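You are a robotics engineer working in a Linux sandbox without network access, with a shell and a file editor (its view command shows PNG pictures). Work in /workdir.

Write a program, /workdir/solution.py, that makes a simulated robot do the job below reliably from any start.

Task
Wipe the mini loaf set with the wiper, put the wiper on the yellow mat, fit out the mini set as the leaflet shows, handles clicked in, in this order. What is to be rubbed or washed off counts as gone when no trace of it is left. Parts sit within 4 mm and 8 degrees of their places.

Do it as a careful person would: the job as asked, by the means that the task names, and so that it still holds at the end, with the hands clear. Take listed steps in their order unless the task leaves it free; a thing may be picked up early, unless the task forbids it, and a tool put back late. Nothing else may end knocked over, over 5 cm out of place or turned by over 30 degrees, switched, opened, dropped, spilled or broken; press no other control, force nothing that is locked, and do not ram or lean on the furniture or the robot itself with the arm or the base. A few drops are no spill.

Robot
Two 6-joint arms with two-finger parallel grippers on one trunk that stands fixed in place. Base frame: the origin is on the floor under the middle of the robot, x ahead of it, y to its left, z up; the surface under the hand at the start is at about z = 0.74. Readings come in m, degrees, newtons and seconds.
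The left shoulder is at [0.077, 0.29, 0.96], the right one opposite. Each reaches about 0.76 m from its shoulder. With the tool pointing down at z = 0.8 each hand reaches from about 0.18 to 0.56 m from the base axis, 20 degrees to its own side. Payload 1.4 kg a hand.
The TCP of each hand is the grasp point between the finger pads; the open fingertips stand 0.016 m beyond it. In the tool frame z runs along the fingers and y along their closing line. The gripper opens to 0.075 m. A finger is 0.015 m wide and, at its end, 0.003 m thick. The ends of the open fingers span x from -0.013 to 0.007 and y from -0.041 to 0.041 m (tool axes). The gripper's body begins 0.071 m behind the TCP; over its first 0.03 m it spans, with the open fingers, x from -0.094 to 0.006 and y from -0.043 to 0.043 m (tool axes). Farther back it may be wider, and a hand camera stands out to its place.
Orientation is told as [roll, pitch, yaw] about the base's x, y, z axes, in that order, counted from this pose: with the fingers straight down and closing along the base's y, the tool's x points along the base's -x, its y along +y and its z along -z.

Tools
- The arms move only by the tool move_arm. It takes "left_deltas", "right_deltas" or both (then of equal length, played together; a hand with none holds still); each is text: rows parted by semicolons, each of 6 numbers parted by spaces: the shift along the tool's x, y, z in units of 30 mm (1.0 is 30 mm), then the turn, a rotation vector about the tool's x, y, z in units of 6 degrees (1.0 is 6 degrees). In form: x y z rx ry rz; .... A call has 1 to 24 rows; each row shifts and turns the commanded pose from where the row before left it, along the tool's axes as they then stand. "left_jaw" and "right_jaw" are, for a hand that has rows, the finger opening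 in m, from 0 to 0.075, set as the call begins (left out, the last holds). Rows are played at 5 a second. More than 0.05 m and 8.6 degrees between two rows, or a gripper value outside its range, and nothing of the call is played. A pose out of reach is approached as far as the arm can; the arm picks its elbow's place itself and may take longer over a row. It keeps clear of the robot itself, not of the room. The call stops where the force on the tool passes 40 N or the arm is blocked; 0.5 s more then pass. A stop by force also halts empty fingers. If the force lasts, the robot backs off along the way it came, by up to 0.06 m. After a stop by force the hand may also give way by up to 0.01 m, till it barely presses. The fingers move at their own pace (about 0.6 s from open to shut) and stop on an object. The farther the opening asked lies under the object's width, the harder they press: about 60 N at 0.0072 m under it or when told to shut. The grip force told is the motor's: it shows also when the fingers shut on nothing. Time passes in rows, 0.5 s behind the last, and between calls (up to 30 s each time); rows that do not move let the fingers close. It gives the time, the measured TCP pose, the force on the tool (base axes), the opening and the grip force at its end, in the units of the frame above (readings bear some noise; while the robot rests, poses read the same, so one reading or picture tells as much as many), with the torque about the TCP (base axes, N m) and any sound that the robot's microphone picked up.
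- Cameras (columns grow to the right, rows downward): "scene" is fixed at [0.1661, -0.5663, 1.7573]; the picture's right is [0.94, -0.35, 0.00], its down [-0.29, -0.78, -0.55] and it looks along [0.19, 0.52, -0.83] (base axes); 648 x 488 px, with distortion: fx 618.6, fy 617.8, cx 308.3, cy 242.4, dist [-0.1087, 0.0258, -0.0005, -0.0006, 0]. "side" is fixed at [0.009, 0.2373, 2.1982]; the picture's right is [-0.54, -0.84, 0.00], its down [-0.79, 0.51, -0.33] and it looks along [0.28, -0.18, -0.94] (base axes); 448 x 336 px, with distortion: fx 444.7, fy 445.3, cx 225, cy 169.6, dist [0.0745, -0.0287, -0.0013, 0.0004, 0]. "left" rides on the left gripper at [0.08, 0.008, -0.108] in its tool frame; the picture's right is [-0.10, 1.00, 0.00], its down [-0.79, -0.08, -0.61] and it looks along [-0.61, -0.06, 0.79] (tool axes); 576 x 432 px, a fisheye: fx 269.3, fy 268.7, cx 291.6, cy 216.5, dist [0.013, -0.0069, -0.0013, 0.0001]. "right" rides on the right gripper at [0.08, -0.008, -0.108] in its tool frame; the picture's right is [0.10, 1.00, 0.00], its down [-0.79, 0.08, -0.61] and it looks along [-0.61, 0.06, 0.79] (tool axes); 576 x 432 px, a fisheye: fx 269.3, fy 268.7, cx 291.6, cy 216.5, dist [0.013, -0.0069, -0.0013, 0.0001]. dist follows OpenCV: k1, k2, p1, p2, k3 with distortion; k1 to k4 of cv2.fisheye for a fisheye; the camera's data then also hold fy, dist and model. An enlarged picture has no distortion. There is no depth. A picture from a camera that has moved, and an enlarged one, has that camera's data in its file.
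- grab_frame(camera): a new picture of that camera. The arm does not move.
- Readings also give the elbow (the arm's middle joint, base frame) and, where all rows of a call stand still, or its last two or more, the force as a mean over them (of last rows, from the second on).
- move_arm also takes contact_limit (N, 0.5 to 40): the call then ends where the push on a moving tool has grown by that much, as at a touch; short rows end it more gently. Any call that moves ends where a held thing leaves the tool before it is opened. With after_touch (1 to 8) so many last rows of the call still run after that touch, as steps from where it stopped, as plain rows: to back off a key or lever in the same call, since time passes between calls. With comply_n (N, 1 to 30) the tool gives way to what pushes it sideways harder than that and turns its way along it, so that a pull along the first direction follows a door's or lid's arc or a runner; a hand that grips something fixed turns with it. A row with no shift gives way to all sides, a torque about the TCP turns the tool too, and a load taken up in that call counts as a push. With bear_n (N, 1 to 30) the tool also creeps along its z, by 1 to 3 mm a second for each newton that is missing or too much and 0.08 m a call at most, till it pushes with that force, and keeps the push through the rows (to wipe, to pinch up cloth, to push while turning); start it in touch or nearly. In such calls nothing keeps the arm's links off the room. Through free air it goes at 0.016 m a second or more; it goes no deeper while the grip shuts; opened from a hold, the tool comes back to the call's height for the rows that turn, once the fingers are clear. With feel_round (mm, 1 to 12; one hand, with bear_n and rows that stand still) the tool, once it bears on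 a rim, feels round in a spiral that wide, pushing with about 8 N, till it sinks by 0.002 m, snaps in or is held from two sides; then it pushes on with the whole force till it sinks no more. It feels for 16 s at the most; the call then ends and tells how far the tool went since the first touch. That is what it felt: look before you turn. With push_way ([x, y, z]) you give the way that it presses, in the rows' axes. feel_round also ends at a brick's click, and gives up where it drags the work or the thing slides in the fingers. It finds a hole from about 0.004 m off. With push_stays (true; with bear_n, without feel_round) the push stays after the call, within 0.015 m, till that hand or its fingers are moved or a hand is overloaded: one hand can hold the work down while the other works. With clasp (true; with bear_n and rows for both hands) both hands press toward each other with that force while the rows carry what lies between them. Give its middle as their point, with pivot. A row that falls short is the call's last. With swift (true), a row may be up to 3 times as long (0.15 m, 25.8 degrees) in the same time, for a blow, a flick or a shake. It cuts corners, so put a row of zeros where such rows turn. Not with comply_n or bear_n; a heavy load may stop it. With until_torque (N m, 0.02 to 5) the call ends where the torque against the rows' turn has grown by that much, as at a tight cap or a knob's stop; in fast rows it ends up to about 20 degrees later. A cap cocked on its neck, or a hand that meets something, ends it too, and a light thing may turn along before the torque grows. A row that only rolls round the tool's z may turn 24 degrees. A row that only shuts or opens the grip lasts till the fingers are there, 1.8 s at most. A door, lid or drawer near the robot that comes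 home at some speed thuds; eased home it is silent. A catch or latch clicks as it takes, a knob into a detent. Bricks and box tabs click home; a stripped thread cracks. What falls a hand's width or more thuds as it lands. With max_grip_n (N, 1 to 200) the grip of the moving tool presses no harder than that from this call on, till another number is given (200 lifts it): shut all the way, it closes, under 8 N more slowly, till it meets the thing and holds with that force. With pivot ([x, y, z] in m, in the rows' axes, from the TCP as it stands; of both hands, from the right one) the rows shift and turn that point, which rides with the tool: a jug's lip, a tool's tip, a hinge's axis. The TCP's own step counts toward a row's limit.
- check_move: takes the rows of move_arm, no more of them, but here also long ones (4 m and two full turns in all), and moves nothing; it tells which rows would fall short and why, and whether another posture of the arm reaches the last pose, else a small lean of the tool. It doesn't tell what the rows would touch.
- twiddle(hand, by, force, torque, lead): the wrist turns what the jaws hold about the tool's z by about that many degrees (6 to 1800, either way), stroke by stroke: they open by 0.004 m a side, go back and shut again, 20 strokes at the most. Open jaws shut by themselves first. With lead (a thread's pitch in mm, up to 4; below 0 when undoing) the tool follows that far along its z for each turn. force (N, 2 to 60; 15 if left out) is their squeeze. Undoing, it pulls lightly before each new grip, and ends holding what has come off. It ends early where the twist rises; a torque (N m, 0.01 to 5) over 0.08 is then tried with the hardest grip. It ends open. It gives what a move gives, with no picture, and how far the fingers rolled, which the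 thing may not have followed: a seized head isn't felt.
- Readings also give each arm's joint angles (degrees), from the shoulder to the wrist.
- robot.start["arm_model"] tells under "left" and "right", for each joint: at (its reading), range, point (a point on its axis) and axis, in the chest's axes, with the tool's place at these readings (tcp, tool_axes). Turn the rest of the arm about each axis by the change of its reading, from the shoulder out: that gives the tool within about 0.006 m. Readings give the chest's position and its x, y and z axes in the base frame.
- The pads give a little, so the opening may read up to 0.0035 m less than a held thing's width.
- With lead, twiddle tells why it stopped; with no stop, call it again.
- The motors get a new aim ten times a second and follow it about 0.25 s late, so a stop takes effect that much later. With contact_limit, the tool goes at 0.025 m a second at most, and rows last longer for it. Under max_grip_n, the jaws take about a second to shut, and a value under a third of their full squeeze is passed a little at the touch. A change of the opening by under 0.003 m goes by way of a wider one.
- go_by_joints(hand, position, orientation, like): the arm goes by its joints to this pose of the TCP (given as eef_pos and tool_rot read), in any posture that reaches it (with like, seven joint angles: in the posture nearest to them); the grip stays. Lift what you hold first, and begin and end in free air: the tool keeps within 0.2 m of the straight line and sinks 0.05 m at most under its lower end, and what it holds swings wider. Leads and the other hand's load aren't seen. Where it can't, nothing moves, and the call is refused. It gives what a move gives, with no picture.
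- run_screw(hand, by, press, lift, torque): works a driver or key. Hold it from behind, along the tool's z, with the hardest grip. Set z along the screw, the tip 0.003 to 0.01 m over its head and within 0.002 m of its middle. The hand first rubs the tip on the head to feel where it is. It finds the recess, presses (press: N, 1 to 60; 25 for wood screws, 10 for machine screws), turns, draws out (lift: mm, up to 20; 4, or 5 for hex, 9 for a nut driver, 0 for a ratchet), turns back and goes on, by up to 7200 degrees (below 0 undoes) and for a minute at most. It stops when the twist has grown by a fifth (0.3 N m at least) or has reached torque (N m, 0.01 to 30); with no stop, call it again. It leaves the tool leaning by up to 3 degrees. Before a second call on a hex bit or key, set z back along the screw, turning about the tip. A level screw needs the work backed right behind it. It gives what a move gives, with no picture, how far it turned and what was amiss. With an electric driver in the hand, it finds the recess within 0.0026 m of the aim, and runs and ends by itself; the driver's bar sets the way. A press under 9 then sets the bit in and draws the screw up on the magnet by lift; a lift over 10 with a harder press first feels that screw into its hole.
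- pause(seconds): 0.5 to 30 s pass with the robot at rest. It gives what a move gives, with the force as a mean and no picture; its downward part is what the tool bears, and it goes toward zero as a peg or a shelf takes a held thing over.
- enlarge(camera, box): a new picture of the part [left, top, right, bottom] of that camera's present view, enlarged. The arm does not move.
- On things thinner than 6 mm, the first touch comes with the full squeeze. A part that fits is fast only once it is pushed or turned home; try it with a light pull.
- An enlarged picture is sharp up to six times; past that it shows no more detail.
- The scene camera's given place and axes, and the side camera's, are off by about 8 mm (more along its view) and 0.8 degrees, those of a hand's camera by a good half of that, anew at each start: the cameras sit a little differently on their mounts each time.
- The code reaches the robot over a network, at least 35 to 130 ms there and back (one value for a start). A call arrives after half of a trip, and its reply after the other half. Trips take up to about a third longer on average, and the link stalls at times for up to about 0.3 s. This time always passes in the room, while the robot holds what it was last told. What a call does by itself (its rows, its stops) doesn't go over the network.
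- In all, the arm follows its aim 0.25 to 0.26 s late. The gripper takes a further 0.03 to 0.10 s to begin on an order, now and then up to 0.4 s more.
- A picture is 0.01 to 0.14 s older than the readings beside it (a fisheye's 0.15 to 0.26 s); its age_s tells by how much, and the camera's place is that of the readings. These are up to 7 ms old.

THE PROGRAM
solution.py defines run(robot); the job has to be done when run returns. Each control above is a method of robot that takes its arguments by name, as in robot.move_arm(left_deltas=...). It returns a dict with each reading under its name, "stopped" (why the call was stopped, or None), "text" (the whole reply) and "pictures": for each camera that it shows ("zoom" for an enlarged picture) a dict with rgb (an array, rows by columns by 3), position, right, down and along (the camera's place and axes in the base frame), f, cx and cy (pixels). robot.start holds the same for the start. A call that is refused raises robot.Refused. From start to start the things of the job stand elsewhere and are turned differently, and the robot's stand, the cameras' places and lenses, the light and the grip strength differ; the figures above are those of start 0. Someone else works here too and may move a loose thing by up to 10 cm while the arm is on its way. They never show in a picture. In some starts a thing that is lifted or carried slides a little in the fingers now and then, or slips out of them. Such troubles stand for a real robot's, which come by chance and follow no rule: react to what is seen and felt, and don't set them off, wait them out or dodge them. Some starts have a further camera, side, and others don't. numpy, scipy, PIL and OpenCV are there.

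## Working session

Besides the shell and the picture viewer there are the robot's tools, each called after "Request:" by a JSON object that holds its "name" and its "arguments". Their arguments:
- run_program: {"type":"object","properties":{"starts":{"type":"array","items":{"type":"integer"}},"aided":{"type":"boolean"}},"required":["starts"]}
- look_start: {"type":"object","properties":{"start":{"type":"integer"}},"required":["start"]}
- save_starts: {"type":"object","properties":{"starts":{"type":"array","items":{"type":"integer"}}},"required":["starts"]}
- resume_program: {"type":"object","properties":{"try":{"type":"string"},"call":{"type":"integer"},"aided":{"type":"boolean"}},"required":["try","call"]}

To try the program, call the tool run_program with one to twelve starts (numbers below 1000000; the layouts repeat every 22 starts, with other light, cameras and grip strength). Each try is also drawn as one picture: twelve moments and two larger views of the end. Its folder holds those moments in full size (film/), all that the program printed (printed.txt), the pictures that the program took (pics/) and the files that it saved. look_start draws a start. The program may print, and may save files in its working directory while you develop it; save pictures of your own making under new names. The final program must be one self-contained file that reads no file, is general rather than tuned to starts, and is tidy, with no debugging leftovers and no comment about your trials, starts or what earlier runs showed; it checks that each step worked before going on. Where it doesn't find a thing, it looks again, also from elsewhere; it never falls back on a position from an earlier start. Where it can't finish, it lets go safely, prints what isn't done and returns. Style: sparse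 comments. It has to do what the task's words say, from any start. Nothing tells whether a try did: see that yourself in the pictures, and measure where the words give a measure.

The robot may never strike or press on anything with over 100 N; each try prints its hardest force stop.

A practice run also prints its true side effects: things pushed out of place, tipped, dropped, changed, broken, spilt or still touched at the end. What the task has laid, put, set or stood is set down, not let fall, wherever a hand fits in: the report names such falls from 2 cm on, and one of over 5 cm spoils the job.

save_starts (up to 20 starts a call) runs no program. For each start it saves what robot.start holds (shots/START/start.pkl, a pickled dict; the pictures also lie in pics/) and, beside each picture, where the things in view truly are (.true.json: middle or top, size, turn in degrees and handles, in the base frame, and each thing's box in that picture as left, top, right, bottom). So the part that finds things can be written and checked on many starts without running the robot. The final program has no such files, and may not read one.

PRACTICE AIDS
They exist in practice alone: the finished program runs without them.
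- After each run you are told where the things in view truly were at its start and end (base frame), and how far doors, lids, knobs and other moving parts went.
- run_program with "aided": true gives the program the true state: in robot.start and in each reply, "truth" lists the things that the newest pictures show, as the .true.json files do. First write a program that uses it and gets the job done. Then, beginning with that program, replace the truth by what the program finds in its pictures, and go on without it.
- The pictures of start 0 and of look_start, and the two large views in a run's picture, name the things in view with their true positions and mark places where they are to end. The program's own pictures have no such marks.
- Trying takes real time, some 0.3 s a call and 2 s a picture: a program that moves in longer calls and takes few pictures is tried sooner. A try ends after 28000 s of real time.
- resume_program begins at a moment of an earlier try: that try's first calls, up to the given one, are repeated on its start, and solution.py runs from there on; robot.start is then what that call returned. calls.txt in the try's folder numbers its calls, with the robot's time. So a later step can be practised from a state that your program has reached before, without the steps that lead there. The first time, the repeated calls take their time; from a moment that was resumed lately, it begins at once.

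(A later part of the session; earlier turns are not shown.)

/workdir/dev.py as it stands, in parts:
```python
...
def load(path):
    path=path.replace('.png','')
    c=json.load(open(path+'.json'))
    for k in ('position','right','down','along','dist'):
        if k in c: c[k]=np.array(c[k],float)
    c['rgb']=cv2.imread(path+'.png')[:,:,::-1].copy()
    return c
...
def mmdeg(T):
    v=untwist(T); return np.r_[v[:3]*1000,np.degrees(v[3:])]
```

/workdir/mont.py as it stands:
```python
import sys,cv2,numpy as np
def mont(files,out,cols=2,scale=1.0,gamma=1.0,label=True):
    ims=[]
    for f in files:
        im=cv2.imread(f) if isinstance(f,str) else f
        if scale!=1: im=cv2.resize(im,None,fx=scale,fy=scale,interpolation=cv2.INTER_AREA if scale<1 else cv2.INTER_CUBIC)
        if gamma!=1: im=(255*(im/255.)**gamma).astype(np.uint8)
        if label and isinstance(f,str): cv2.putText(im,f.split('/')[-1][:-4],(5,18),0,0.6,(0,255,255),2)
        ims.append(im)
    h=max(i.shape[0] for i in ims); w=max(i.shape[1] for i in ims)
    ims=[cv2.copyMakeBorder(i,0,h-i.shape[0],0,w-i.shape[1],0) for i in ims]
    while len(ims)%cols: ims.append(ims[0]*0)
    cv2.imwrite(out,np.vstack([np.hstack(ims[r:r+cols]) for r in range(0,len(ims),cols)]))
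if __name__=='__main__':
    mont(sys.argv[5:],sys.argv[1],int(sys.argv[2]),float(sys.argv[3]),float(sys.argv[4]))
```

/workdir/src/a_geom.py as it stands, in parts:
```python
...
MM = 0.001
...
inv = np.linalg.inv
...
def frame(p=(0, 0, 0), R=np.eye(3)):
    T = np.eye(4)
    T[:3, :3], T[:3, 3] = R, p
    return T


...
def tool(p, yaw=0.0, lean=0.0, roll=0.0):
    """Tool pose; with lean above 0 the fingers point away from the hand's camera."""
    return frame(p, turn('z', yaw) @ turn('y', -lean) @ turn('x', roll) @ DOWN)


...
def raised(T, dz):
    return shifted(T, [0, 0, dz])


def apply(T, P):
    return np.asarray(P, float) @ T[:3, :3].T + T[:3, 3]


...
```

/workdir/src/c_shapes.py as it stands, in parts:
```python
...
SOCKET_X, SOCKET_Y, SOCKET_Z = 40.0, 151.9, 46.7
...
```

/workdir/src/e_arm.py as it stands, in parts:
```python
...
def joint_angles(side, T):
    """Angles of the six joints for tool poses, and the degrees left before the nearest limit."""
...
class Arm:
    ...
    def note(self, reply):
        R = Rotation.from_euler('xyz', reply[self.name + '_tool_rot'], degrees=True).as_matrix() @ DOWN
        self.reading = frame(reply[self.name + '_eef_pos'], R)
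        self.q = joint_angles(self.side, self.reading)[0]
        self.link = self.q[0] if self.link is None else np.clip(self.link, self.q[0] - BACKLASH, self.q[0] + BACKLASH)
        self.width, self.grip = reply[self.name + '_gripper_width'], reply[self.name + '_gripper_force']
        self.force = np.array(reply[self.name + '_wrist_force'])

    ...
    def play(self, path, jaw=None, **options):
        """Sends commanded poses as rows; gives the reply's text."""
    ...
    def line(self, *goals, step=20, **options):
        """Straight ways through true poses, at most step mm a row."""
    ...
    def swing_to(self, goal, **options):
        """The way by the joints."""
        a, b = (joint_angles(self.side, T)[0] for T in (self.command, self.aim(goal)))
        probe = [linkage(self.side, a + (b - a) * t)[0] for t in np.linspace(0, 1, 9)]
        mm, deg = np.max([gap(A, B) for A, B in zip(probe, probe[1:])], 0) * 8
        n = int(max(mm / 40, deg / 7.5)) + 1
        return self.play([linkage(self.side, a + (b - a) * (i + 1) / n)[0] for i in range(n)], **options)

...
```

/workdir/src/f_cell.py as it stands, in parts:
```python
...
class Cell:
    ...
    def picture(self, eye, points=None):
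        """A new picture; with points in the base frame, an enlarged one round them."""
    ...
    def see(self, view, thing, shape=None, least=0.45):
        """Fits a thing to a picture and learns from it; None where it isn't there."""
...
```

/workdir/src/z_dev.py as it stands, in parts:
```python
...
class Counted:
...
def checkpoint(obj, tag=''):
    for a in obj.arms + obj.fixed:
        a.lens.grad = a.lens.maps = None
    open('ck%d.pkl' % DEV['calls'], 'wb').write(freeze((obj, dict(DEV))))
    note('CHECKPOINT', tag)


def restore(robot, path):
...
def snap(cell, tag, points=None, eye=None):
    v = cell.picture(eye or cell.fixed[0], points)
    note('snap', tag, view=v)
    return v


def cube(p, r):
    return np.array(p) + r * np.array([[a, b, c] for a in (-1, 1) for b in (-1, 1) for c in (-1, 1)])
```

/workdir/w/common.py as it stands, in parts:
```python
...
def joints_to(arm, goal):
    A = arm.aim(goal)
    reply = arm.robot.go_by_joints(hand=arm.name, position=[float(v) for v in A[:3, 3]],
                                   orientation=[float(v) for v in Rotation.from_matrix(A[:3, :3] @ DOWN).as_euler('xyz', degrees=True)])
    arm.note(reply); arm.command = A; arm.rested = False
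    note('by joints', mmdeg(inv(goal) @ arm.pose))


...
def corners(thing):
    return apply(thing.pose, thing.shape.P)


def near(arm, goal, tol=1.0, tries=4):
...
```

```bash
cd /workdir && cat w/common.py w/e2.py w/e3.py w/e5.py dev.py mk py
```

```text
def from_truth(cell, truth):
    cell.set = None; cell.floors, cell.lids, cell.dividers, cell.handles = [], [], [], []
    for t in sorted(truth, key=lambda t: tuple(t.get('centre', t.get('top'))[::1])):
        if t['name'] == 'mini loaf set':
            cell.set = cell.put(Thing('set', set_shape()), flat(*t['centre'][:2]), spread([5, 5, 0.1], [0.02, 0.02, 0.3]))
        for key, group, shape, z in (('false floor', cell.floors, floor_shape, TABLE), ('sliding lid', cell.lids, lid_shape, TABLE), ('divider', cell.dividers, divider_shape, 0.744), ('carrying handle', cell.handles, handle_shape, 0.744)):
            if key in t['name']:
                group.append(cell.put(Thing(key.split()[-1] + str(len(group)), shape()), flat(*t['centre'][:2], t['yaw'] + 90, z), spread([3, 3, 0.3], [0.1, 0.1, 2] if z == TABLE else [3, 3, 2])))
        if t['name'] == 'wiper':
            cell.cloth = np.array(t['centre'])
        if t['name'] == 'yellow mat':
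            cell.mat = np.array(t['top'])
    cell.floors.sort(key=lambda f: f.place[1, 3])
    x, y = cell.set.place[:2, 3]
    cell.rack = cell.put(Thing('rack', rack_shape()), flat(x + 0.02, y - 0.234), spread([3, 3, 0.2], [0.05, 0.05, 1]))


def park(arm):
    arm.swing_to(tool([0.25, 0.42 * arm.side, 1.0], 30 * arm.side, 0))


def joints_to(arm, goal):
    A = arm.aim(goal)
    reply = arm.robot.go_by_joints(hand=arm.name, position=[float(v) for v in A[:3, 3]],
                                   orientation=[float(v) for v in Rotation.from_matrix(A[:3, :3] @ DOWN).as_euler('xyz', degrees=True)])
    arm.note(reply); arm.command = A; arm.rested = False
    note('by joints', mmdeg(inv(goal) @ arm.pose))


def grasp(p, yaw, lean, roll=0):
    return tool(np.array(p) * MM, yaw, lean, roll) @ frame([0, 0, -0.016])


def calibrate(cell, arm):
    s, sy = arm.side, cell.set.place[1, 3]
    cell.see_fingers(cell.picture(arm))
    for i, (x, y, z, yaw, lean) in enumerate([(0.40, 0.08, 0.92, -20, 10), (0.48, 0.04, 0.88, -80, 25)]):
        arm.swing_to(tool([x, sy * 0.5 + s * y, z], s * yaw, lean), jaw=0.03 if i % 2 else 0.075)
        v = cell.picture(arm)
        cell.see_fingers(v)
        cell.see(v, cell.set)
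        for f in cell.floors:
            cell.see(v, f)


def corners(thing):
    return apply(thing.pose, thing.shape.P)


def near(arm, goal, tol=1.0, tries=4):
    for i in range(tries):
        e = untwist(inv(arm.pose) @ goal)
        note('   near', mmdeg(inv(goal) @ arm.pose))
        if norm(e[:3]) < tol * MM and norm(e[3:]) < np.radians(0.6):
            return
        arm.play([arm.command @ twist(e)])
    note('   near', mmdeg(inv(goal) @ arm.pose))


def pick(cell, arm, thing, G, opening, hover=0.05, lift=0.08):
    note('slack', joint_angles(arm.side, arm.aim(thing.pose @ G))[1], joint_angles(arm.side, arm.aim(raised(thing.pose @ G, hover)))[1])
    arm.swing_to(raised(thing.pose @ G, hover), jaw=opening)
    v = cell.picture(arm)
    cell.see(v, cell.set); cell.see(v, thing)
    cell.see(cell.picture(arm, corners(thing)), thing)
    arm.line(thing.pose @ G, step=10)
    near(arm, thing.pose @ G)
    before = thing.pose
    arm.play([arm.command] * 2, jaw=0)
    note('shut', arm.width, arm.grip, mmdeg(inv(before @ G) @ arm.pose))
    cell.put(thing, inv(arm.pose) @ before, spread(1.5, 2), arm)
    arm.line(raised(arm.pose, lift), step=12)
    cell.see(cell.picture(arm), thing)
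    cell.see(cell.picture(arm, corners(thing)), thing)
    note('in hand', mmdeg(G @ thing.place), arm.width, arm.grip)


def release(cell, arm, thing, opening, lift=0.06):
    cell.put(thing, thing.pose, spread(1.5, 1.5))
    arm.play([arm.command] * 2, jaw=opening)
    arm.line(raised(arm.pose, lift), step=12)
    v = cell.picture(arm)
    cell.see(v, cell.set)
    cell.see(cell.picture(arm, corners(thing)), thing)
    note('rests at', thing.name, mmdeg(inv(cell.set.pose) @ thing.pose))


def from_truth(cell, truth):
    cell.set = None; cell.floors, cell.lids, cell.dividers, cell.handles = [], [], [], []
    for t in truth:
        if t['name'] == 'mini loaf set':
            cell.set = cell.put(Thing('set', set_shape()), flat(*t['centre'][:2]), spread([5, 5, 0.1], [0.02, 0.02, 0.3]))
        for key, group, shape, z in (('false floor', cell.floors, floor_shape, TABLE), ('sliding lid', cell.lids, lid_shape, TABLE), ('divider', cell.dividers, divider_shape, 0.744), ('carrying handle', cell.handles, handle_shape, 0.744)):
            if key in t['name']:
                group.append(cell.put(Thing(key.split()[-1] + str(len(group)), shape()), flat(*t['centre'][:2], t['yaw'] + 90, z), spread([3, 3, 0.3], [0.1, 0.1, 2] if z == TABLE else [3, 3, 2])))
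        if t['name'] == 'wiper':
            cell.cloth = np.array(t['centre'])
        if t['name'] == 'yellow mat':
            cell.mat = np.array(t['top'])


def park(arm):
    arm.swing_to(tool([0.25, 0.42 * arm.side, 1.0], 30 * arm.side, 0))


def run(robot):
    robot = Counted(robot)
    cell = Cell(robot)
    from_truth(cell, robot.truth)
    sy = cell.set.place[1, 3]
    for arm in cell.arms:
        s = arm.side
        cell.see_fingers(cell.picture(arm))
        for i, (x, y, z, yaw, lean) in enumerate([(0.42, 0.08, 0.92, -20, 0), (0.48, 0.04, 0.88, -80, 25), (0.5, 0.08, 0.86, 10, 30), (0.40, 0.0, 0.87, -60, 10)]):
            G = tool([x, sy * 0.5 + s * y, z], s * yaw, lean)
            print('slack', joint_angles(s, arm.aim(G))[1])
            arm.swing_to(G, jaw=0.03 if i % 2 else 0.075)
            v = cell.picture(arm)
            cell.see_fingers(v)
            cell.see(v, cell.set)
            for f in cell.floors:
                cell.see(v, f)
            print('settled', arm.settle(G, 0.4, 0.25), gap(arm.pose, G))
            cell.see(cell.picture(arm), cell.set)
        print(np.degrees(arm.errors[:9]), 1000 * arm.errors[9:12], np.degrees(arm.errors[12:15]), 1000 * arm.errors[15:18])
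        if arm is cell.left:
            park(arm)
    checkpoint(cell, 'calibrated')
    arm = cell.right
    arm.swing_to(tool(cell.cloth + [0, 0, 0.1], 0, 10), jaw=0.06)
    snap(cell, 'cloth', eye=arm)
    G = tool([*cell.cloth[:2], 0.744 + 0.016 + 0.004], 0, 10)
    arm.line(G)
    arm.settle(G, 1, 1)
    snap(cell, 'on cloth', cube(cell.cloth, 0.07))
    arm.play([arm.command] * 5, bear_n=4)
    note('borne', mmdeg(inv(G) @ arm.pose), arm.force)
    arm.play([arm.command] * 6, bear_n=4, jaw=0)
    note('shut', mmdeg(inv(G) @ arm.pose), arm.force, arm.width, arm.grip)
    snap(cell, 'pinched', cube(cell.cloth, 0.07))
    arm.line(raised(G, 0.15))
    note('up', mmdeg(inv(raised(G, 0.15)) @ arm.pose), arm.force, arm.width, arm.grip)
    snap(cell, 'lifted', cube(cell.cloth + [0, 0, 0.1], 0.1))
    snap(cell, 'lifted', eye=arm)
    checkpoint(cell, 'cloth up')


def park(arm):
    arm.swing_to(tool([0.25, 0.42 * arm.side, 1.0], 30 * arm.side, 0))


def joints_to(arm, goal):
    A = arm.aim(goal)
    reply = arm.robot.go_by_joints(hand=arm.name, position=[float(v) for v in A[:3, 3]],
                                   orientation=[float(v) for v in Rotation.from_matrix(A[:3, :3] @ DOWN).as_euler('xyz', degrees=True)])
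    arm.note(reply); arm.command = A; arm.rested = False
    note('by joints', mmdeg(inv(goal) @ arm.pose))


def tins(cell, tag):
    arm = cell.left
    S = cell.set.pose
    arm.swing_to(tool(apply(S, [-0.02, -0.098, 0.14]), -75, 15, 0), jaw=0.075)
    v = cell.picture(arm); cell.see(v, cell.set)
    for y in (-PITCH, 0):
        P = apply(S, np.array(oblong(-80, 80, y - 36, y + 36, TIN_Z)) * MM)
        v = cell.picture(arm, P)
        X, Y = np.meshgrid(np.arange(-80, 80, 0.25), np.arange(36, -36, -0.25) + y)
        uv = v.project(apply(inv(arm.camera) @ cell.set.pose, np.dstack([X, Y, 0 * X + TIN_Z]) * MM)).astype(np.float32)
        cv2.imwrite('%s%d.png' % (tag, y), cv2.remap(v.rgb[:, :, ::-1], uv[..., 0], uv[..., 1], cv2.INTER_LINEAR))
    park(arm)


def run(robot):
    robot = Counted(robot)
    cell = restore(robot, '011_start3/ck109.pkl')
    arm = cell.right
    joints_to(arm, tool([0.38, -0.25, 0.92], 0, 10))
    tins(cell, 'before')
    S = cell.set.pose

    def tip(x, y, z, t=-PITCH):
        lean = np.interp(x, [-62, 62], [3, 40])
        T = tool(apply(S, np.array([x, t + y, TIN_Z + z]) * MM), 0, lean, 0)
        T[:3, :3] = turn('x', y * 0.45) @ T[:3, :3]
        return T @ frame([-0.004, 0, -0.016])
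    arm.line(tip(0, 0, 120)); arm.line(tip(0, 0, 70))
    snap(cell, 'over', cube(apply(S, [0, -0.098, 0.06]), 0.09))
    arm.line(tip(0, 0, 2), step=10)
    note('down', mmdeg(inv(tip(0, 0, 0)) @ arm.pose), arm.force, arm.width)
    snap(cell, 'in', cube(apply(S, [0, -0.098, 0.06]), 0.09))
    checkpoint(cell)
    for x, y in ((0, 0), (62, 0), (-62, 0), (-62, 20), (62, 20), (62, -20), (-62, -20), (0, 0)):
        p0 = apply(inv(S), apply(arm.command, [0.004, 0, 0.016])) / MM
        arm.line(tip(x, y, -10), step=10)
        note('at', x, y, apply(inv(S), apply(arm.pose, [0.004, 0, 0.016])) / MM - [0, -PITCH, TIN_Z], arm.force, arm.width)
        if abs(x) and y == 0:
            snap(cell, 'end', cube(apply(S, [0, -0.098, 0.06]), 0.09))
    arm.line(tip(0, 0, 130))
    snap(cell, 'out', cube(apply(S, [0, -0.098, 0.09]), 0.11))
    arm.swing_to(tool([0.38, -0.25, 0.92], 0, 10))
    tins(cell, 'after')
    checkpoint(cell)


def run(robot):
    robot = Counted(robot)
    cell = Cell(robot)
    from_truth(cell, robot.truth)
    calibrate(cell, cell.left); park(cell.left)
    arm = cell.right
    calibrate(cell, arm)
    f = cell.floors[0]
    G = grasp([0, 0, 12.5], 90, 28)
    arm.swing_to(raised(f.pose @ G, 0.05), jaw=0.03)
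    cell.see(cell.picture(arm), f)
    q0 = joint_angles(-1, arm.command)[0]; pts = corners(f); first = None
    for k in (1, 2, 3, 4, 5, 6, 7, 8, 9, 10):
        arm.play([linkage(-1, q0 + np.radians([0, -0.15 * k, 0, 0, 0, 0]))[0]])
        v = cell.picture(arm, pts)
        fit = locate(v, f.shape, inv(arm.camera) @ f.pose, spread(1, 0.3))
        if first is None: first = fit.T, arm.reading
        seen = first[1] @ arm.eye @ first[0] @ inv(fit.T) @ inv(arm.eye)
        print('jitter', 1000 * (arm.reading[:3, 3] - first[1][:3, 3]), 1000 * (seen[:3, 3] - first[1][:3, 3]))
    pick(cell, arm, f, G, 0.03)
    checkpoint(cell, 'floor in hand')
    goal = cell.set.pose @ frame([0, -PITCH * MM, TIN_Z * MM])
    arm.swing_to(raised(goal, 0.065) @ inv(f.place))
    v = cell.picture(arm); cell.see(v, cell.set); cell.see(v, f)
    goal = cell.set.pose @ frame([0, -PITCH * MM, TIN_Z * MM])
    arm.line(raised(goal, 0.02) @ inv(f.place), step=10)
    near(arm, raised(goal, 0.02) @ inv(f.place))
    arm.line(raised(goal, -0.004) @ inv(f.place), step=6)
    note('seated', mmdeg(inv(goal) @ f.pose), arm.force)
    snap(cell, 'floor in', cube(goal[:3, 3] + [0, 0, 0.03], 0.08))
    release(cell, arm, f, 0.022)
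    checkpoint(cell, 'floor in')
    d = cell.dividers[0]
    pick(cell, arm, d, grasp([0, 0, 27], 90, 25), 0.02, lift=0.05)
    snap(cell, 'divider', cube(d.pose[:3, 3] + [0, 0, 0.02], 0.06))
    checkpoint(cell, 'divider in hand')
    arm.line(raised(arm.pose, 0.03))
    up = frame([0, 0, 6 * MM])
    arm.swing_to(raised(f.pose @ up, 0.055) @ inv(d.place))
    cell.see(cell.picture(arm), cell.set)
    arm.line(raised(f.pose @ up, 0.026) @ inv(d.place), step=10)
    v = cell.picture(arm, np.r_[corners(f), corners(d)]); cell.see(v, f); cell.see(v, d)
    near(arm, raised(f.pose @ up, 0.023) @ inv(d.place))
    arm.line(raised(f.pose @ up, -0.004) @ inv(d.place), step=4)
    note('seated', mmdeg(inv(f.pose) @ d.pose), arm.force)
    snap(cell, 'divider in', cube(goal[:3, 3] + [0, 0, 0.03], 0.08))
    release(cell, arm, d, 0.016)
    checkpoint(cell, 'divider in')
    h = max(cell.handles, key=lambda h: h.place[1, 3])
    pick(cell, arm, h, grasp([0, 0, 50], 0, 30), 0.032, lift=0.06)
    snap(cell, 'handle', cube(h.pose[:3, 3] + [0, 0, 0.03], 0.05))
    checkpoint(cell, 'handle in hand')
    arm = cell.left
    lid = cell.lids[1]
    pick(cell, arm, lid, grasp([-82.3, 0, 14.5], 90, 25), 0.025, lift=0.06)
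    snap(cell, 'lid', corners(lid))
    checkpoint(cell, 'lid in hand')
import json,glob,cv2,numpy as np,pickle,sys,os,time
for _f in sorted(glob.glob('/workdir/src/[a-y]_*.py')): exec(compile(open(_f).read(),_f,'exec'))
from mont import mont
np.set_printoptions(precision=2,suppress=True,linewidth=170)
def load(path):
    path=path.replace('.png','')
    c=json.load(open(path+'.json'))
    for k in ('position','right','down','along','dist'):
        if k in c: c[k]=np.array(c[k],float)
    c['rgb']=cv2.imread(path+'.png')[:,:,::-1].copy()
    return c
def pic(run,n,start='*'):
    return load(glob.glob(f'/workdir/runs/{run:03d}_start{start}/pics/{n:03d}_*.png')[0])
def truth(i):
    th={}
    for f in glob.glob(f'/workdir/shots/{i%22}/pics/*.true.json'):
        for x in json.load(open(f))['things']:
            th[(x['name'],tuple(x.get('centre',x.get('top'))))]=x
    return [th[k] for k in sorted(th)]
def named(i,name): return [t for t in truth(i) if name in t['name']]
def overlay(view,items,scale=2,gamma=0.7,crop=None):
    im=cv2.resize(view.rgb[:,:,::-1],None,fx=scale,fy=scale,interpolation=cv2.INTER_CUBIC)
    im=(255*(im/255.)**gamma).astype(np.uint8)
    for it in items:
        shape,T,col=it[:3]
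        uv,n,J,seen=view.samples(shape,T,it[3] if len(it)>3 else NO_FACES)
        for p in ((uv[seen]+0.5)*scale-0.5): cv2.circle(im,(int(p[0]*8),int(p[1]*8)),8,col,-1,cv2.LINE_AA,3)
    if crop: im=im[crop[1]*scale:crop[3]*scale,crop[0]*scale:crop[2]*scale].copy()
    return im
def rect(v,origin,ax,ay,w,h,res=0.0002,grid=0.01,gamma=0.75):
    u=np.arange(-w/2,w/2,res); vv=np.arange(-h/2,h/2,res)
    P=np.array(origin)+u[None,:,None]*np.array(ax)-vv[:,None,None]*np.array(ay)
    uv=v.project(apply(inv(v.pose),P)).astype(np.float32)
    im=cv2.remap(v.rgb[:,:,::-1],uv[...,0],uv[...,1],cv2.INTER_CUBIC)
    im=(255*(im/255.)**gamma).astype(np.uint8)
    for k in range(-30,31):
        x=int(round((k*grid+w/2)/res)); y=int(round((-k*grid+h/2)/res))
        cv2.putText(im,str(round(k*grid*1000)),(x-5,12),0,0.4,(0,255,255)); cv2.putText(im,str(round(k*grid*1000)),(2,y+4),0,0.4,(0,255,255))
        for j in range(-30,31):
            cv2.circle(im,(x,int(round((-j*grid+h/2)/res))),1,(0,0,255),-1)
    return im
def mmdeg(T):
    v=untwist(T); return np.r_[v[:3]*1000,np.degrees(v[3:])]
#!/bin/bash
cd /workdir; cat src/[a-z]_*.py "$@" > solution.py; python3 -m py_compile solution.py && wc -l solution.py
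#!/bin/bash
cd /workdir; PYTHONPATH=/workdir:$PYTHONPATH exec python3 "$@"
```

View /workdir/start0/pics/000_scene.png

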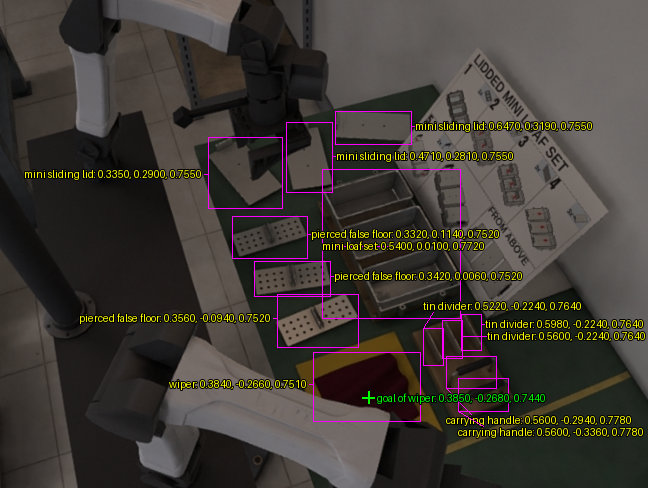

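```bash
cd /workdir && ls runs runs/014_start3 | head -80; cat runs/014_start3/printed.txt | cut -c1-200 | tail -90; cat shots/3/pics/000_scene.true.json | head -c 3500
```

```text
runs:
003_start3
004_start12
005_start3
006_start3
007_start3
008_start0
008_start3
008_start7
009_start10
009_start3
009_start7
010_start3
011_start3
012_start3
013_start3
014_start3

runs/014_start3:
calls.txt
ck110.pkl
ck122.pkl
ck134.pkl
ck60.pkl
ck76.pkl
ck91.pkl
film
film.png
pics
printed.txt
solution.py
v004_1.jpg
v004_2.jpg
v004_3.jpg
v004_4.jpg
v007_5.jpg
v007_6.jpg
v007_7.jpg
v007_8.jpg
v013_10.jpg
v013_11.jpg
v013_12.jpg
v013_9.jpg
v016_13.jpg
v016_14.jpg
v016_15.jpg
v016_16.jpg
v019_17.jpg
v052_18.jpg
v052_19.jpg
v053_20.jpg
v059_21.jpg
v060_22.jpg
v063_23.jpg
v063_24.jpg
v071_25.jpg
v075_26.jpg
v076_27.jpg
v079_28.jpg
v079_29.jpg
v080_30.jpg
v089_31.jpg
v090_32.jpg
v091_33.jpg
v095_34.jpg
v098_35.jpg
v098_36.jpg
v105_37.jpg
v109_38.jpg
v110_39.jpg
v113_40.jpg
v113_41.jpg
v114_42.jpg
v120_43.jpg
v121_44.jpg
v122_45.jpg
v125_46.jpg
v125_47.jpg
v126_48.jpg
v132_49.jpg
16 26s see right floor2 score 0.85 n 247 off 0.7 [ 0.09 -0.37  0.08  0.09 -0.06  0.05] [v016_15]
16 26s see right floor0 score 0.83 n 249 off 0.8 [-0.18 -0.39  0.04  0.15 -0.03  0.02] [v016_16]
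19 30s see right floor1 score 0.71 n 250 off 1.8 [-1.63  1.25  1.44  0.04 -0.05  0.07] [v019_17]
jitter [0. 0. 0.] [0. 0. 0.]
jitter [-0.8  0.7 -0.1] [-0.48  0.38 -0.02]
jitter [-1.2  0.5  0. ] [-0.9   0.16  0.09]
jitter [-0.4  0.8  1. ] [-0.4   0.55  0.99]
jitter [0.4 1.7 3.1] [0.09 1.67 3.07]
jitter [0.4 2.1 4.3] [0.22 1.78 4.08]
jitter [0.3 1.9 4. ] [-0.21  2.08  4.03]
jitter [0.3 1.6 4.2] [-0.39  1.94  4.07]
jitter [1.  2.7 6.3] [0.53 2.6  6.28]
jitter [1.  2.7 6.7] [0.42 2.54 6.65]
49 59s slack 48.43367698179199 51.65616556298518
52 62s see right set score 0.55 n 542 off 1.6 [-1.    0.7  -0.42 -0.19 -0.02  0.1 ] [v052_18]
52 62s see right floor1 score 0.09 n 250 off 1.4 [-0.23  0.49  0.82 -0.04  0.05 -0.01] [v052_19]
53 62s see right floor1 score 0.06 n 250 off 2.4 [ 0.71  1.08  0.29  0.03  0.07 -0.1 ] [v053_20]
54 66s    near [-0.24 -1.81 -1.28  0.39 -0.1  -0.3 ]
55 67s    near [ 0.79  0.13 -0.09 -0.03 -0.08 -0.01]
56 68s shut 0.0001 46.0 [ 0.97  0.65  0.14 -0.11 -0.07  0.03]
59 71s see right floor1 score 0.22 n 227 off 2.9 [-1.55 -0.96 -0.    4.4   0.77 -3.17] [v059_21]
60 71s see right floor1 score 0.17 n 230 off 2.8 [ 1.6  -1.73 -0.6   1.97  4.2   0.85] [v060_22]
60 71s in hand [ 0.71  0.75  0.57 -0.07 -0.11 -0.03] 0.0001 46.4
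60 71s CHECKPOINT floor in hand
63 77s see right set score 0.56 n 388 off 1.9 [ 0.36  0.92 -1.17  0.2  -0.01  0.2 ] [v063_23]
63 77s see right floor1 score 0.30 n 226 off 1.0 [-0.52 -0.53  1.08 -1.12 -0.11 -0.46] [v063_24]
64 80s    near [-3.63 -1.35 -2.31  0.38 -0.03 -0.09]
65 80s    near [ 0.63 -0.47  1.57  0.02  0.07 -0.19]
66 81s    near [ 0.15 -0.79  0.82  0.09  0.07 -0.25]
67 82s    near [ 0.3   1.7   2.08 -0.44 -0.21  0.04]
68 83s    near [ 2.47  1.62  1.91 -0.33 -0.11  0.41]
69 84s seated [ 0.89 -0.04  0.03  0.44 -0.28 -0.24] [1.7 0.5 0.2]
71 85s snap floor in [v071_25]
75 90s see right set score 0.52 n 453 off 1.0 [ 0.05  0.33  0.26  0.19 -0.05  0.15] [v075_26]
76 90s see right floor1 score 0.44 n 73 off 2.5 [ 1.65 -0.93  1.76 -2.87  0.71  1.03] [v076_27]
76 90s rests at floor1 [  0.66 -98.02   7.13   0.44  -0.28  -0.25]
76 90s CHECKPOINT floor in
76 90s slack 34.70872351140312 29.961694719525546
79 94s see right set score 0.55 n 279 off 1.4 [ 0.33 -1.17 -1.32 -0.13 -0.1   0.02] [v079_28]
79 94s see right divider0 score 0.70 n 55 off 1.7 [-3.45  1.57  0.4  -0.61  3.48 -0.04] [v079_29]
80 94s see right divider0 score 0.72 n 55 off 1.7 [-0.66  1.2   0.3   0.83  0.76 -0.03] [v080_30]
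81 99s    near [-0.85  1.38 -3.21  0.47  0.12 -0.26]
82 100s    near [ 0.82  0.25  3.09 -0.45 -0.07  0.08]
83 100s    near [-0.12 -0.97  1.38 -0.2  -0.07 -0.01]
84 101s    near [ 0.95  1.05  2.88 -0.41 -0.06 -0.04]
85 102s    near [ 0.85  1.3   0.95 -0.27 -0.08  0.22]
86 103s shut 0.0014 60.0 [ 0.06 -1.73 -0.02  0.75 -0.19 -0.08]
89 106s see right divider0 score 0.76 n 50 off 1.6 [ 2.18 -0.56 -0.06  1.43 -0.82 -0.43] [v089_31]
90 106s see right divider0 score 0.80 n 51 off 1.7 [ 0.1  -1.89 -0.12 -1.28  0.12  0.18] [v090_32]
90 106s in hand [-0.26 -2.36 -0.22 -0.04  0.01 -0.02] 0.0014 60.0
91 106s snap divider [v091_33]
91 106s CHECKPOINT divider in hand
95 111s see right set score 0.51 n 526 off 2.4 [ 1.52 -1.04  0.04  0.19  0.05 -0.02] [v095_34]
98 114s see right floor1 score 0.58 n 37 off 4.8 [ 1.81 -9.05 -3.41 -1.03  1.11  0.79] [v098_35]
98 114s see right divider0 score 0.77 n 47 off 1.0 [-0.02 -0.53  0.31  0.18  0.06 -0.02] [v098_36]
98 114s    near [-11.     2.23  -7.99   1.51  -1.58  -0.03]
99 116s    near [-3.3   2.1   5.91 -0.12 -0.54 -0.21]
100 117s    near [-3.89 -0.18  1.73 -0.14 -0.44 -0.24]
101 118s    near [-0.9  -0.84  2.26  0.11 -0.55 -0.12]
102 119s    near [-1.23 -0.66  0.33  0.21 -0.46 -0.11]
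103 121s seated [ 2.39  4.97  4.75  1.16 -0.39  0.11] [-2.4 -0.3  0.1]
105 122s snap divider in [v105_37]
109 126s see right set score 0.52 n 503 off 2.9 [ 1.94 -1.03  0.48  0.12  0.07  0.15] [v109_38]
110 126s see right divider0 score 0.77 n 51 off 2.1 [-2.53 -0.04  0.23  0.03  2.51  0.29] [v110_39]
110 126s rests at divider0 [   1.47 -100.88    9.07    0.6     2.82    0.92]
110 126s CHECKPOINT divider in
110 126s slack 68.4149033516398 61.6996122975379
113 132s see right set score 0.55 n 313 off 3.0 [ 0.69 -2.76 -1.27 -0.21 -0.04  0.25] [v113_40]
113 132s see right handle1 score 0.67 n 66 off 2.0 [ 3.23  1.84  0.86 -2.86 -2.93 -0.7 ] [v113_41]
114 132s see right handle1 score 0.73 n 66 off 1.5 [-0.98  0.06 -0.23 -0.29  1.14  0.37] [v114_42]
115 136s    near [-2.56 -1.83 -2.17 -0.14 -0.15  0.26]
116 137s    near [-0.38 -0.64  0.26 -0.09 -0.06  0.16]
117 138s shut 0.0141 60.2 [-0.72 -0.25  0.49 -0.   -0.37  0.01]
120 141s see right handle1 score 0.78 n 51 off 1.7 [-1.27 -0.56  1.75 -0.35 -1.81  0.61] [v120_43]
121 141s see right handle1 score 0.79 n 50 off 2.0 [-0.04 -0.4  -0.69 -0.3   0.56 -0.39] [v121_44]
121 141s in hand [-2.41 -0.6   0.92 -0.6  -0.86  0.26] 0.0141 60.1
122 141s snap handle [v122_45]
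122 141s CHECKPOINT handle in hand
122 141s slack 50.04743098923797 53.12171985804258
125 146s see left set score 0.61 n 369 off 2.3 [-2.09  0.62 -6.09  0.65  0.58  0.09] [v125_46]
125 146s see left lid1 score 0.82 n 162 off 1.3 [-4.18  0.11  0.73  0.1   0.12  0.34] [v125_47]
126 146s see left lid1 score 0.85 n 162 off 0.7 [-0.18  0.07  0.25  0.06  0.01 -0.05] [v126_48]
127 150s    near [-2.3  -0.05 -2.49  0.24 -0.2  -0.02]
128 151s    near [ 0.23  0.93 -0.11 -0.24  0.07 -0.14]
129 152s shut 0.002 60.0 [-0.27  0.79  0.3  -0.19 -0.23 -0.09]
132 155s see left lid1 score 0.75 n 136 off 1.2 [-1.79 -0.22  0.28  0.17  0.13  0.18] [v132_49]
133 155s see left lid1 score 0.76 n 136 off 0.7 [-0.12 -0.14  0.32  0.07  0.1   0.03] [v133_50]
133 155s in hand [-0.82 -1.02  0.86 -0.    0.08  0.06] 0.002 60.0
134 155s snap lid [v134_51]
134 155s CHECKPOINT lid in hand
{"time_s": 0.0, "things": [{"name": "wiper", "centre": [0.384, -0.216, 0.751], "corners": [[0.313, -0.291, 0.746], [0.456, -0.272, 0.744], [0.455, -0.148, 0.744], [0.309, -0.149, 0.744]], "top_z": 0.766, "box": [256, 333, 351, 415]}, {"name": "mini loaf set", "centre": [0.54, 0.06, 0.772], "size": [0.314, 0.165, 0.052], "yaw": -90.0, "tilt": 0, "foot_top_z": [0.746, 0.798], "box": [355, 160, 453, 310]}, {"name": "yellow mat", "top": [0.385, -0.218, 0.744], "size": [0.21, 0.19], "yaw": -90.0}, {"name": "pierced false floor", "centre": [0.352, 0.152, 0.752], "size": [0.054, 0.14, 0.024], "yaw": -85.0, "tilt": 0, "foot_top_z": [0.74, 0.764], "box": [264, 182, 337, 209]}, {"name": "tin divider", "centre": [0.522, -0.174, 0.764], "size": [0.063, 0.002, 0.04], "yaw": -90.0, "tilt": 0, "foot_top_z": [0.744, 0.784], "box": [390, 325, 395, 368]}, {"name": "mini sliding lid", "centre": [0.328, 0.311, 0.755], "size": [0.084, 0.168, 0.03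], "yaw": -15.0, "tilt": 0, "foot_top_z": [0.74, 0.77], "box": [261, 106, 324, 172]}, {"name": "pierced false floor", "centre": [0.354, 0.051, 0.752], "size": [0.054, 0.14, 0.024], "yaw": -88.0, "tilt": 0, "foot_top_z": [0.74, 0.764], "box": [259, 224, 336, 252]}, {"name": "tin divider", "centre": [0.56, -0.174, 0.764], "size": [0.063, 0.002, 0.04], "yaw": -90.0, "tilt": 0, "foot_top_z": [0.744, 0.784], "box": [413, 327, 420, 369]}, {"name": "mini sliding lid", "centre": [0.458, 0.345, 0.755], "size": [0.084, 0.168, 0.03], "yaw": -174.0, "tilt": 0, "foot_top_z": [0.74, 0.77], "box": [333, 94, 381, 160]}, {"name": "pierced false floor", "centre": [0.354, -0.04, 0.752], "size": [0.054, 0.14, 0.024], "yaw": -83.0, "tilt": 0, "foot_top_z": [0.74, 0.764], "box": [255, 264, 335, 296]}, {"name": "tin divider", "centre": [0.598, -0.174, 0.764], "size": [0.063, 0.002, 0.04], "yaw": -90.0, "tilt": 0, "foot_top_z": [0.744, 0.784], "box": [437, 328, 443, 370]}, {"name": "mini sliding lid", "centre": [0.571, 0.331, 0.755], "size": [0.084, 0.168, 0.03], "yaw": 177.0, "tilt": 0, "foot_top_z": [0.74, 0.77], "box": [388, 100, 430, 167]}, {"name": "carrying handle", "centre": [0.56, -0.244, 0.778], "size": [0.015, 0.085, 0.068], "yaw": -90.0, "tilt": 3, "foot_top_z": [0.744, 0.812], "box": [389, 373, 449, 398]}, {"name": "carrying handle", "centre": [0.56, -0.286, 0.778], "size": [0.015, 0.085, 0.068], "yaw": -90.0, "tilt": 3, "foot_top_z": [0.744, 0.812], "box": [390, 400, 451, 424]}, {"name": "red spacer", "centre": [0.325, -0.565, 0.752], "size": [0.02, 0.02, 0.024], "yaw": 180.0, "tilt": 0, "foot_top_z": [0.74, 0.764]}, {"name": "five-hole plate", "centre": [0.385, -0.435, 0.748], "size": [0.156, 0.156, 0.016], "yaw": -65.0, "tilt": 0, "foot_top_z": [0.74, 0.756], "box": [240, 464, 351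, 509]}]}
```

```bash
cd /workdir && grep -v see runs/013_start3/printed.txt | cut -c1-160 | head -40; grep -v see runs/012_start3/printed.txt | cut -c1-160 | head -40; ls runs/012_start3 runs/012_start3/film runs/013_start3; cat mont.py
```

```text
110 137s by joints [-1.97  1.15  0.86  0.38 -0.16 -0.1 ]
120 153s snap over [v120_47]
121 155s down [-5.52 -0.45 -6.41 -0.22 -0.45  0.42] [2.5 1.  0.4] 0.0031
123 156s snap in [v123_48]
123 156s CHECKPOINT 
124 157s at 0 0 [5.97 1.5  1.5 ] [ 0.2 -0.1  2.2] 0.0031
125 159s at 62 0 [60.41  2.69  3.24] [-0.4  1.4  4.5] 0.0031
127 160s snap end [v127_49]
128 163s at -62 0 [-51.74   2.24   1.75] [-2.5 -0.1  2. ] 0.0031
130 164s snap end [v130_50]
131 166s at -62 20 [-55.44  18.89   1.67] [3.2 0.9 3.9] 0.0031
132 168s at 62 20 [57.35 19.02  2.29] [-8.6 -4.8  7.8] 0.0031
133 170s at 62 -20 [60.95 -1.97  3.77] [-2.4  3.   3.8] 0.0031
134 173s at -62 -20 [-51.1  -14.48   1.8 ] [2.3 2.8 1.3] 0.0031
135 175s at 0 0 [4.3  5.72 2.08] [3.6 1.8 4. ] 0.0031
138 178s snap out [v138_51]
145 191s CHECKPOINT 
runs/012_start3:
after-98.png
after0.png
before-98.png
before0.png
calls.txt
ck123.pkl
ck145.pkl
film
film.png
pics
printed.txt
solution.py
v113_46.jpg
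v120_47.jpg
v123_48.jpg
v127_49.jpg
v130_50.jpg
v138_51.jpg
v142_52.jpg

runs/012_start3/film:
00_0s.png
01_20s.png
02_31s.png
03_49s.png
04_63s.png
05_81s.png
06_92s.png
07_109s.png
08_123s.png
09_151s.png
10_168s.png
11_191s.png

runs/013_start3:
calls.txt
film
film.png
log.pkl
pics
printed.txt
solution.py
import sys,cv2,numpy as np
def mont(files,out,cols=2,scale=1.0,gamma=1.0,label=True):
    ims=[]
    for f in files:
        im=cv2.imread(f) if isinstance(f,str) else f
        if scale!=1: im=cv2.resize(im,None,fx=scale,fy=scale,interpolation=cv2.INTER_AREA if scale<1 else cv2.INTER_CUBIC)
        if gamma!=1: im=(255*(im/255.)**gamma).astype(np.uint8)
        if label and isinstance(f,str): cv2.putText(im,f.split('/')[-1][:-4],(5,18),0,0.6,(0,255,255),2)
        ims.append(im)
    h=max(i.shape[0] for i in ims); w=max(i.shape[1] for i in ims)
    ims=[cv2.copyMakeBorder(i,0,h-i.shape[0],0,w-i.shape[1],0) for i in ims]
    while len(ims)%cols: ims.append(ims[0]*0)
    cv2.imwrite(out,np.vstack([np.hstack(ims[r:r+cols]) for r in range(0,len(ims),cols)]))
if __name__=='__main__':
    mont(sys.argv[5:],sys.argv[1],int(sys.argv[2]),float(sys.argv[3]),float(sys.argv[4]))
```

```bash
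cd /workdir && python3 mont.py w/a.png 3 0.9 0.8 runs/012_start3/v120_47.jpg runs/012_start3/v127_49.jpg runs/012_start3/v130_50.jpg runs/012_start3/film/10_168s.png runs/012_start3/film/09_151s.png runs/014_start3/film/10*.png
```

```text
(no output)
```

View /workdir/w/a.png

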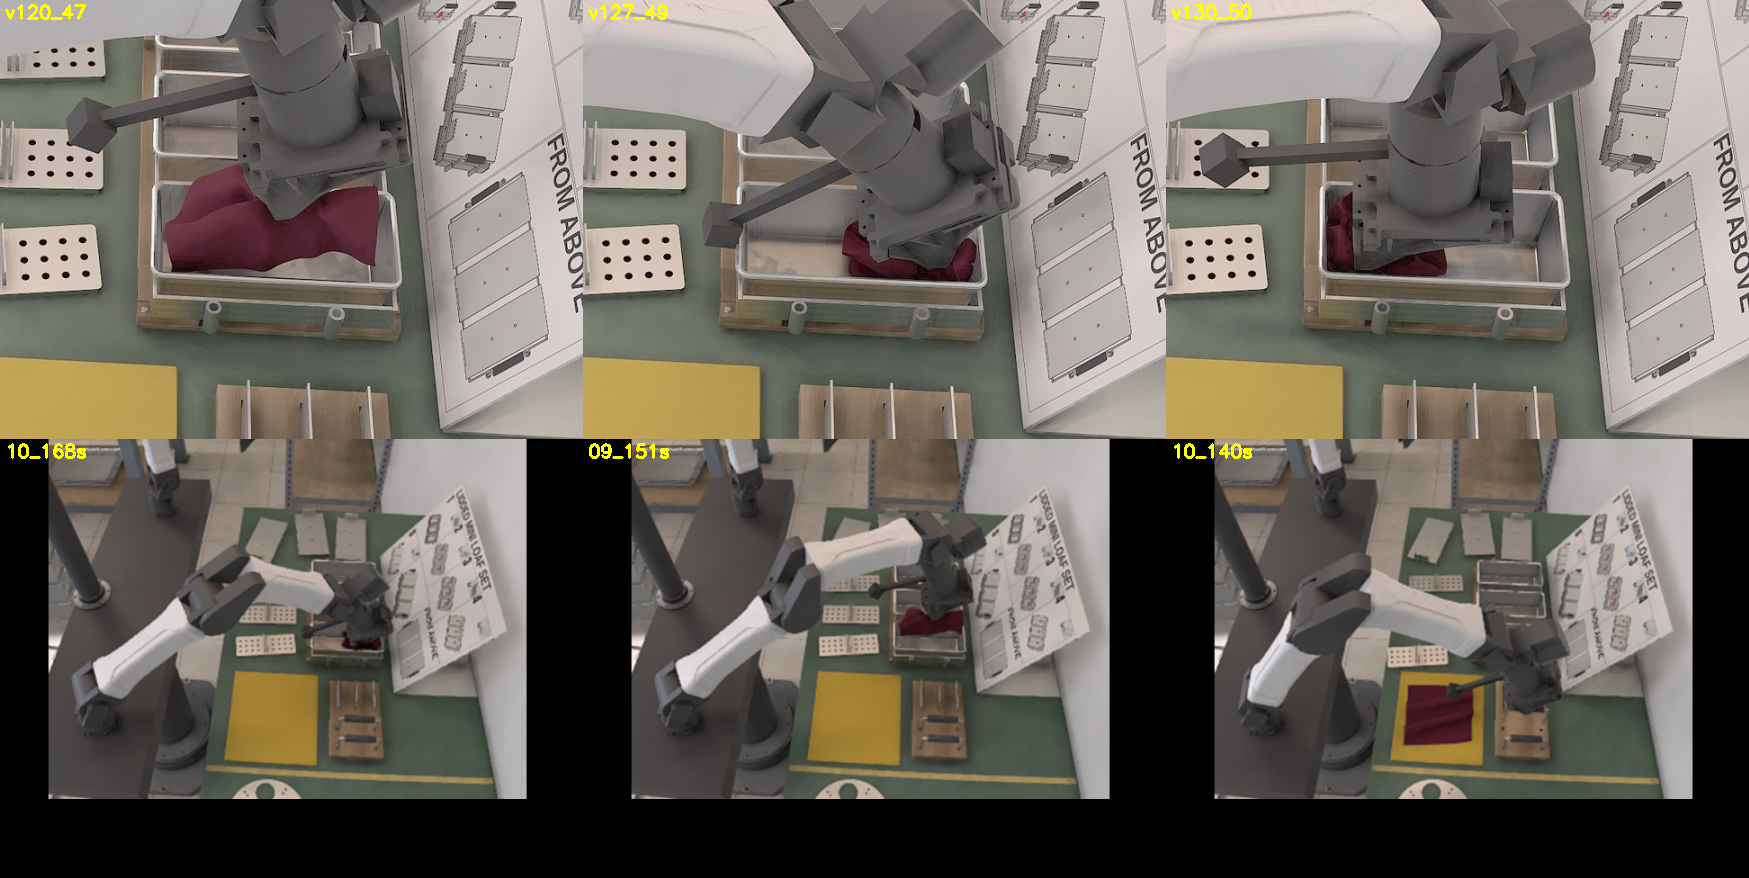

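```bash
cd /workdir && cat > w/t6.py <<'EOF'
from dev import *
for s,name,T in [(1,'show',tool([0.47,0.2,0.93],-90,85)),(1,'show',tool([0.47,0.15,0.93],-90,75)),(-1,'look',tool([0.38,-0.02,0.86],70,60)),(-1,'look',tool([0.38,-0.04,0.84],80,50)),(-1,'look',tool([0.36,-0.03,0.86],60,55))]:
    q,sl=joint_angles(s,T); print(name,np.degrees(q).round(),sl)
def grasp(p, yaw, lean, roll=0):
    return tool(np.array(p) * MM, yaw, lean, roll) @ frame([0, 0, -0.016])
for y in (0.01,0.04,0.062):
  for lean in (25,35,42):
    print(y,lean,[round(float(joint_angles(-1,frame([0.54,y,0.7475+0.002+dz])@grasp([0,0,27],90,lean,roll))[1]),1) for roll in (0,-6,6) for dz in (0,0.03,0.06)])
EOF
./py w/t6.py
```

```text
show [  9.  56.  52. 131. -80. 150.] -36.01566323760457
show [ -0.  35.  75.  70. -75.  90.] 5.000275355509174
look [ 31.  17. 121. -11.  33. -22.] 28.628909153144377
look [ 28.  20. 111.  12.  37. -39.] 38.56514754028764
look [ 35.  10. 126.  -9.  20. -15.] 23.90781947473235
0.01 25 [-10.1, -14.8, -21.2, 11.5, 6.9, 0.7, -33.4, -38.2, -44.6]
0.01 35 [9.8, 5.7, -0.1, 31.3, 27.3, 21.8, -13.9, -18.1, -24.0]
0.01 42 [22.2, 18.7, 13.5, 43.7, 40.4, 35.4, -1.8, -5.5, -10.8]
0.04 25 [-23.4, -28.1, -34.4, -1.9, -6.5, -12.7, -46.7, -51.5, -57.8]
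0.04 35 [-1.2, -5.3, -11.0, 20.1, 16.2, 10.7, -24.7, -28.9, -34.8]
0.04 42 [12.8, 9.3, 4.2, 34.0, 30.7, 25.8, -11.0, -14.6, -19.8]
0.062 25 [-34.2, -38.9, -45.2, -12.7, -17.3, -23.5, -57.5, -62.2, -68.5]
0.062 35 [-10.2, -14.3, -20.0, 10.9, 7.0, 1.5, -33.7, -37.9, -43.7]
0.062 42 [4.9, 1.4, -3.7, 25.8, 22.6, 17.7, -18.7, -22.3, -27.5]
```

```bash
cd /workdir && cat > w/e6.py <<'EOF'


def run(robot):
    robot = Counted(robot)
    cell = restore(robot, '014_start3/ck134.pkl')
    L, R = cell.arms
    lid, h = cell.lids[1], [h for h in cell.handles if h.holder][0]
    S = cell.set.pose
    # underside
    joints_to(L, tool([0.42, 0.28, 0.95], 0, 25))
    z, y = np.array([0.5, -0.866, 0]), np.array([0, 0, -1.0])
    T = frame([0.44, 0.12, 0.88], Rotation.from_matrix(np.stack([np.cross(y, z), y, z], 1)).as_matrix())
    note('slack', joint_angles(1, T))
    L.swing_to(T)
    snap(cell, 'nose', cube(apply(lid.pose, [0.06, 0, 0]), 0.04))
    snap(cell, 'tail', cube(apply(lid.pose, [-0.05, 0, 0]), 0.04))
    joints_to(R, tool([0.42, -0.2, 0.95], 0, 30))
    R.swing_to(tool([0.44, 0.02, 1.03], 75, 72))
    snap(cell, 'under', eye=R)
    snap(cell, 'under nose', cube(apply(lid.pose, [0.06, 0, 0]), 0.035), eye=R)
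    snap(cell, 'under mid', cube(apply(lid.pose, [0.0, 0, 0]), 0.035), eye=R)
    snap(cell, 'under tail', cube(apply(lid.pose, [-0.06, 0, 0]), 0.035), eye=R)
    R.swing_to(tool([0.44, 0.05, 1.12], 75, 35))
    snap(cell, 'over', eye=R)
    snap(cell, 'over nose', cube(apply(lid.pose, [0.08, 0.03, 0]), 0.015), eye=R)
    snap(cell, 'over nose', cube(apply(lid.pose, [0.08, -0.03, 0]), 0.015), eye=R)
    R.swing_to(tool([0.42, -0.15, 0.98], 0, 30))
    L.swing_to(tool([0.42, 0.28, 0.95], 0, 25))
    # handle
    at = lambda dz: cell.set.pose @ frame([0, -SOCKET_Y * MM, (SOCKET_Z + dz) * MM]) @ inv(h.place)
    R.swing_to(at(40))
    v = cell.picture(R); cell.see(v, cell.set); cell.see(v, h)
    R.line(at(8), step=10)
    v = cell.picture(R); cell.see(v, cell.set)
    v = cell.picture(R, corners(h)); cell.see(v, h); cell.see(v, cell.set)
    near(R, at(3), 0.8, 5)
    snap(cell, 'over sockets', cube(apply(cell.set.pose, [0, -0.152, 0.05]), 0.045))
    snap(cell, 'over sockets', cube(apply(cell.set.pose, [-0.04, -0.152, 0.047]), 0.01), eye=R)
    where = lambda: mmdeg(inv(cell.set.pose @ frame([0, -SOCKET_Y * MM, SOCKET_Z * MM])) @ h.pose)
    checkpoint(cell, 'handle over sockets')
    for dz in (-2, -6, -10, -14, -18, -22, -26, -30, -34, -38, -44, -50):
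        R.play([raised(R.command, -0.004 if dz > -40 else -0.006)])
        note('down', dz, where(), R.force, R.width)
        if dz in (-6, -22):
            snap(cell, 'sockets', cube(apply(cell.set.pose, [0, -0.152, 0.05]), 0.045))
    snap(cell, 'pressed', cube(apply(cell.set.pose, [0, -0.152, 0.05]), 0.045))
    checkpoint(cell, 'handle pressed')
EOF
./mk w/common.py w/e6.py; cat > w/t6.py <<'EOF'
from dev import *
z, y = np.array([0.5, -0.866, 0]), np.array([0, 0, -1.0])
T = frame([0.44, 0.12, 0.88], Rotation.from_matrix(np.stack([np.cross(y, z), y, z], 1)).as_matrix())
for s,T in [(1,T),(-1,tool([0.44, 0.02, 1.03], 75, 72)),(-1,tool([0.44, 0.05, 1.12], 75, 35))]:
    q,sl=joint_angles(s,T); print(np.degrees(q).round(),sl)
print(pickle.load(open('shots/3/start.pkl','rb'))['arm_model']['left'])
EOF
./py w/t6.py
```

```text
992 solution.py
[ -2.  50. 121. -81. -58. -90.] -9.963403552444746
[ 28.  12.  92.  11.  44. -18.] 35.70747100187463
[ 39.  47.   0. 104.  20. -31.] -52.460114247880334
{'at': [29.15, 13.07, 0.0, 81.05, 85.94, 89.94, 28.87], 'range': [[-148.0, 173.0], [-88.0, 118.0], [0.0, 0.0], [2.0, 175.0], [-88.0, 88.0], [2.0, 178.0], [-118.0, 118.0]], 'point': [[0.06, 0.3, -0.0409], [0.0775, 0.2902, 0.0], [0.0775, 0.2902, 0.0], [0.1296, 0.2612, 0.2572], [0.3467, 0.14, 0.2994], [0.3812, 0.1208, 0.2254], [0.3466, 0.1401, 0.1901]], 'axis': [[0.0, 0.0, -1.0], [0.4872, 0.8733, 0.0], [0.0, 0.0, 0.0], [0.4872, 0.8733, 0.0], [0.4872, 0.8733, 0.0], [0.8733, -0.4872, -0.001], [0.0014, 0.0005, 1.0]], 'slides': [False, False, False, False, False, False, False], 'tcp': [0.3025, 0.1402, 0.0592], 'tool_axes': [[-1.0, 0.005, 0.0014], [0.005, 1.0, -0.0005], [-0.0014, -0.0005, -1.0]]}
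```

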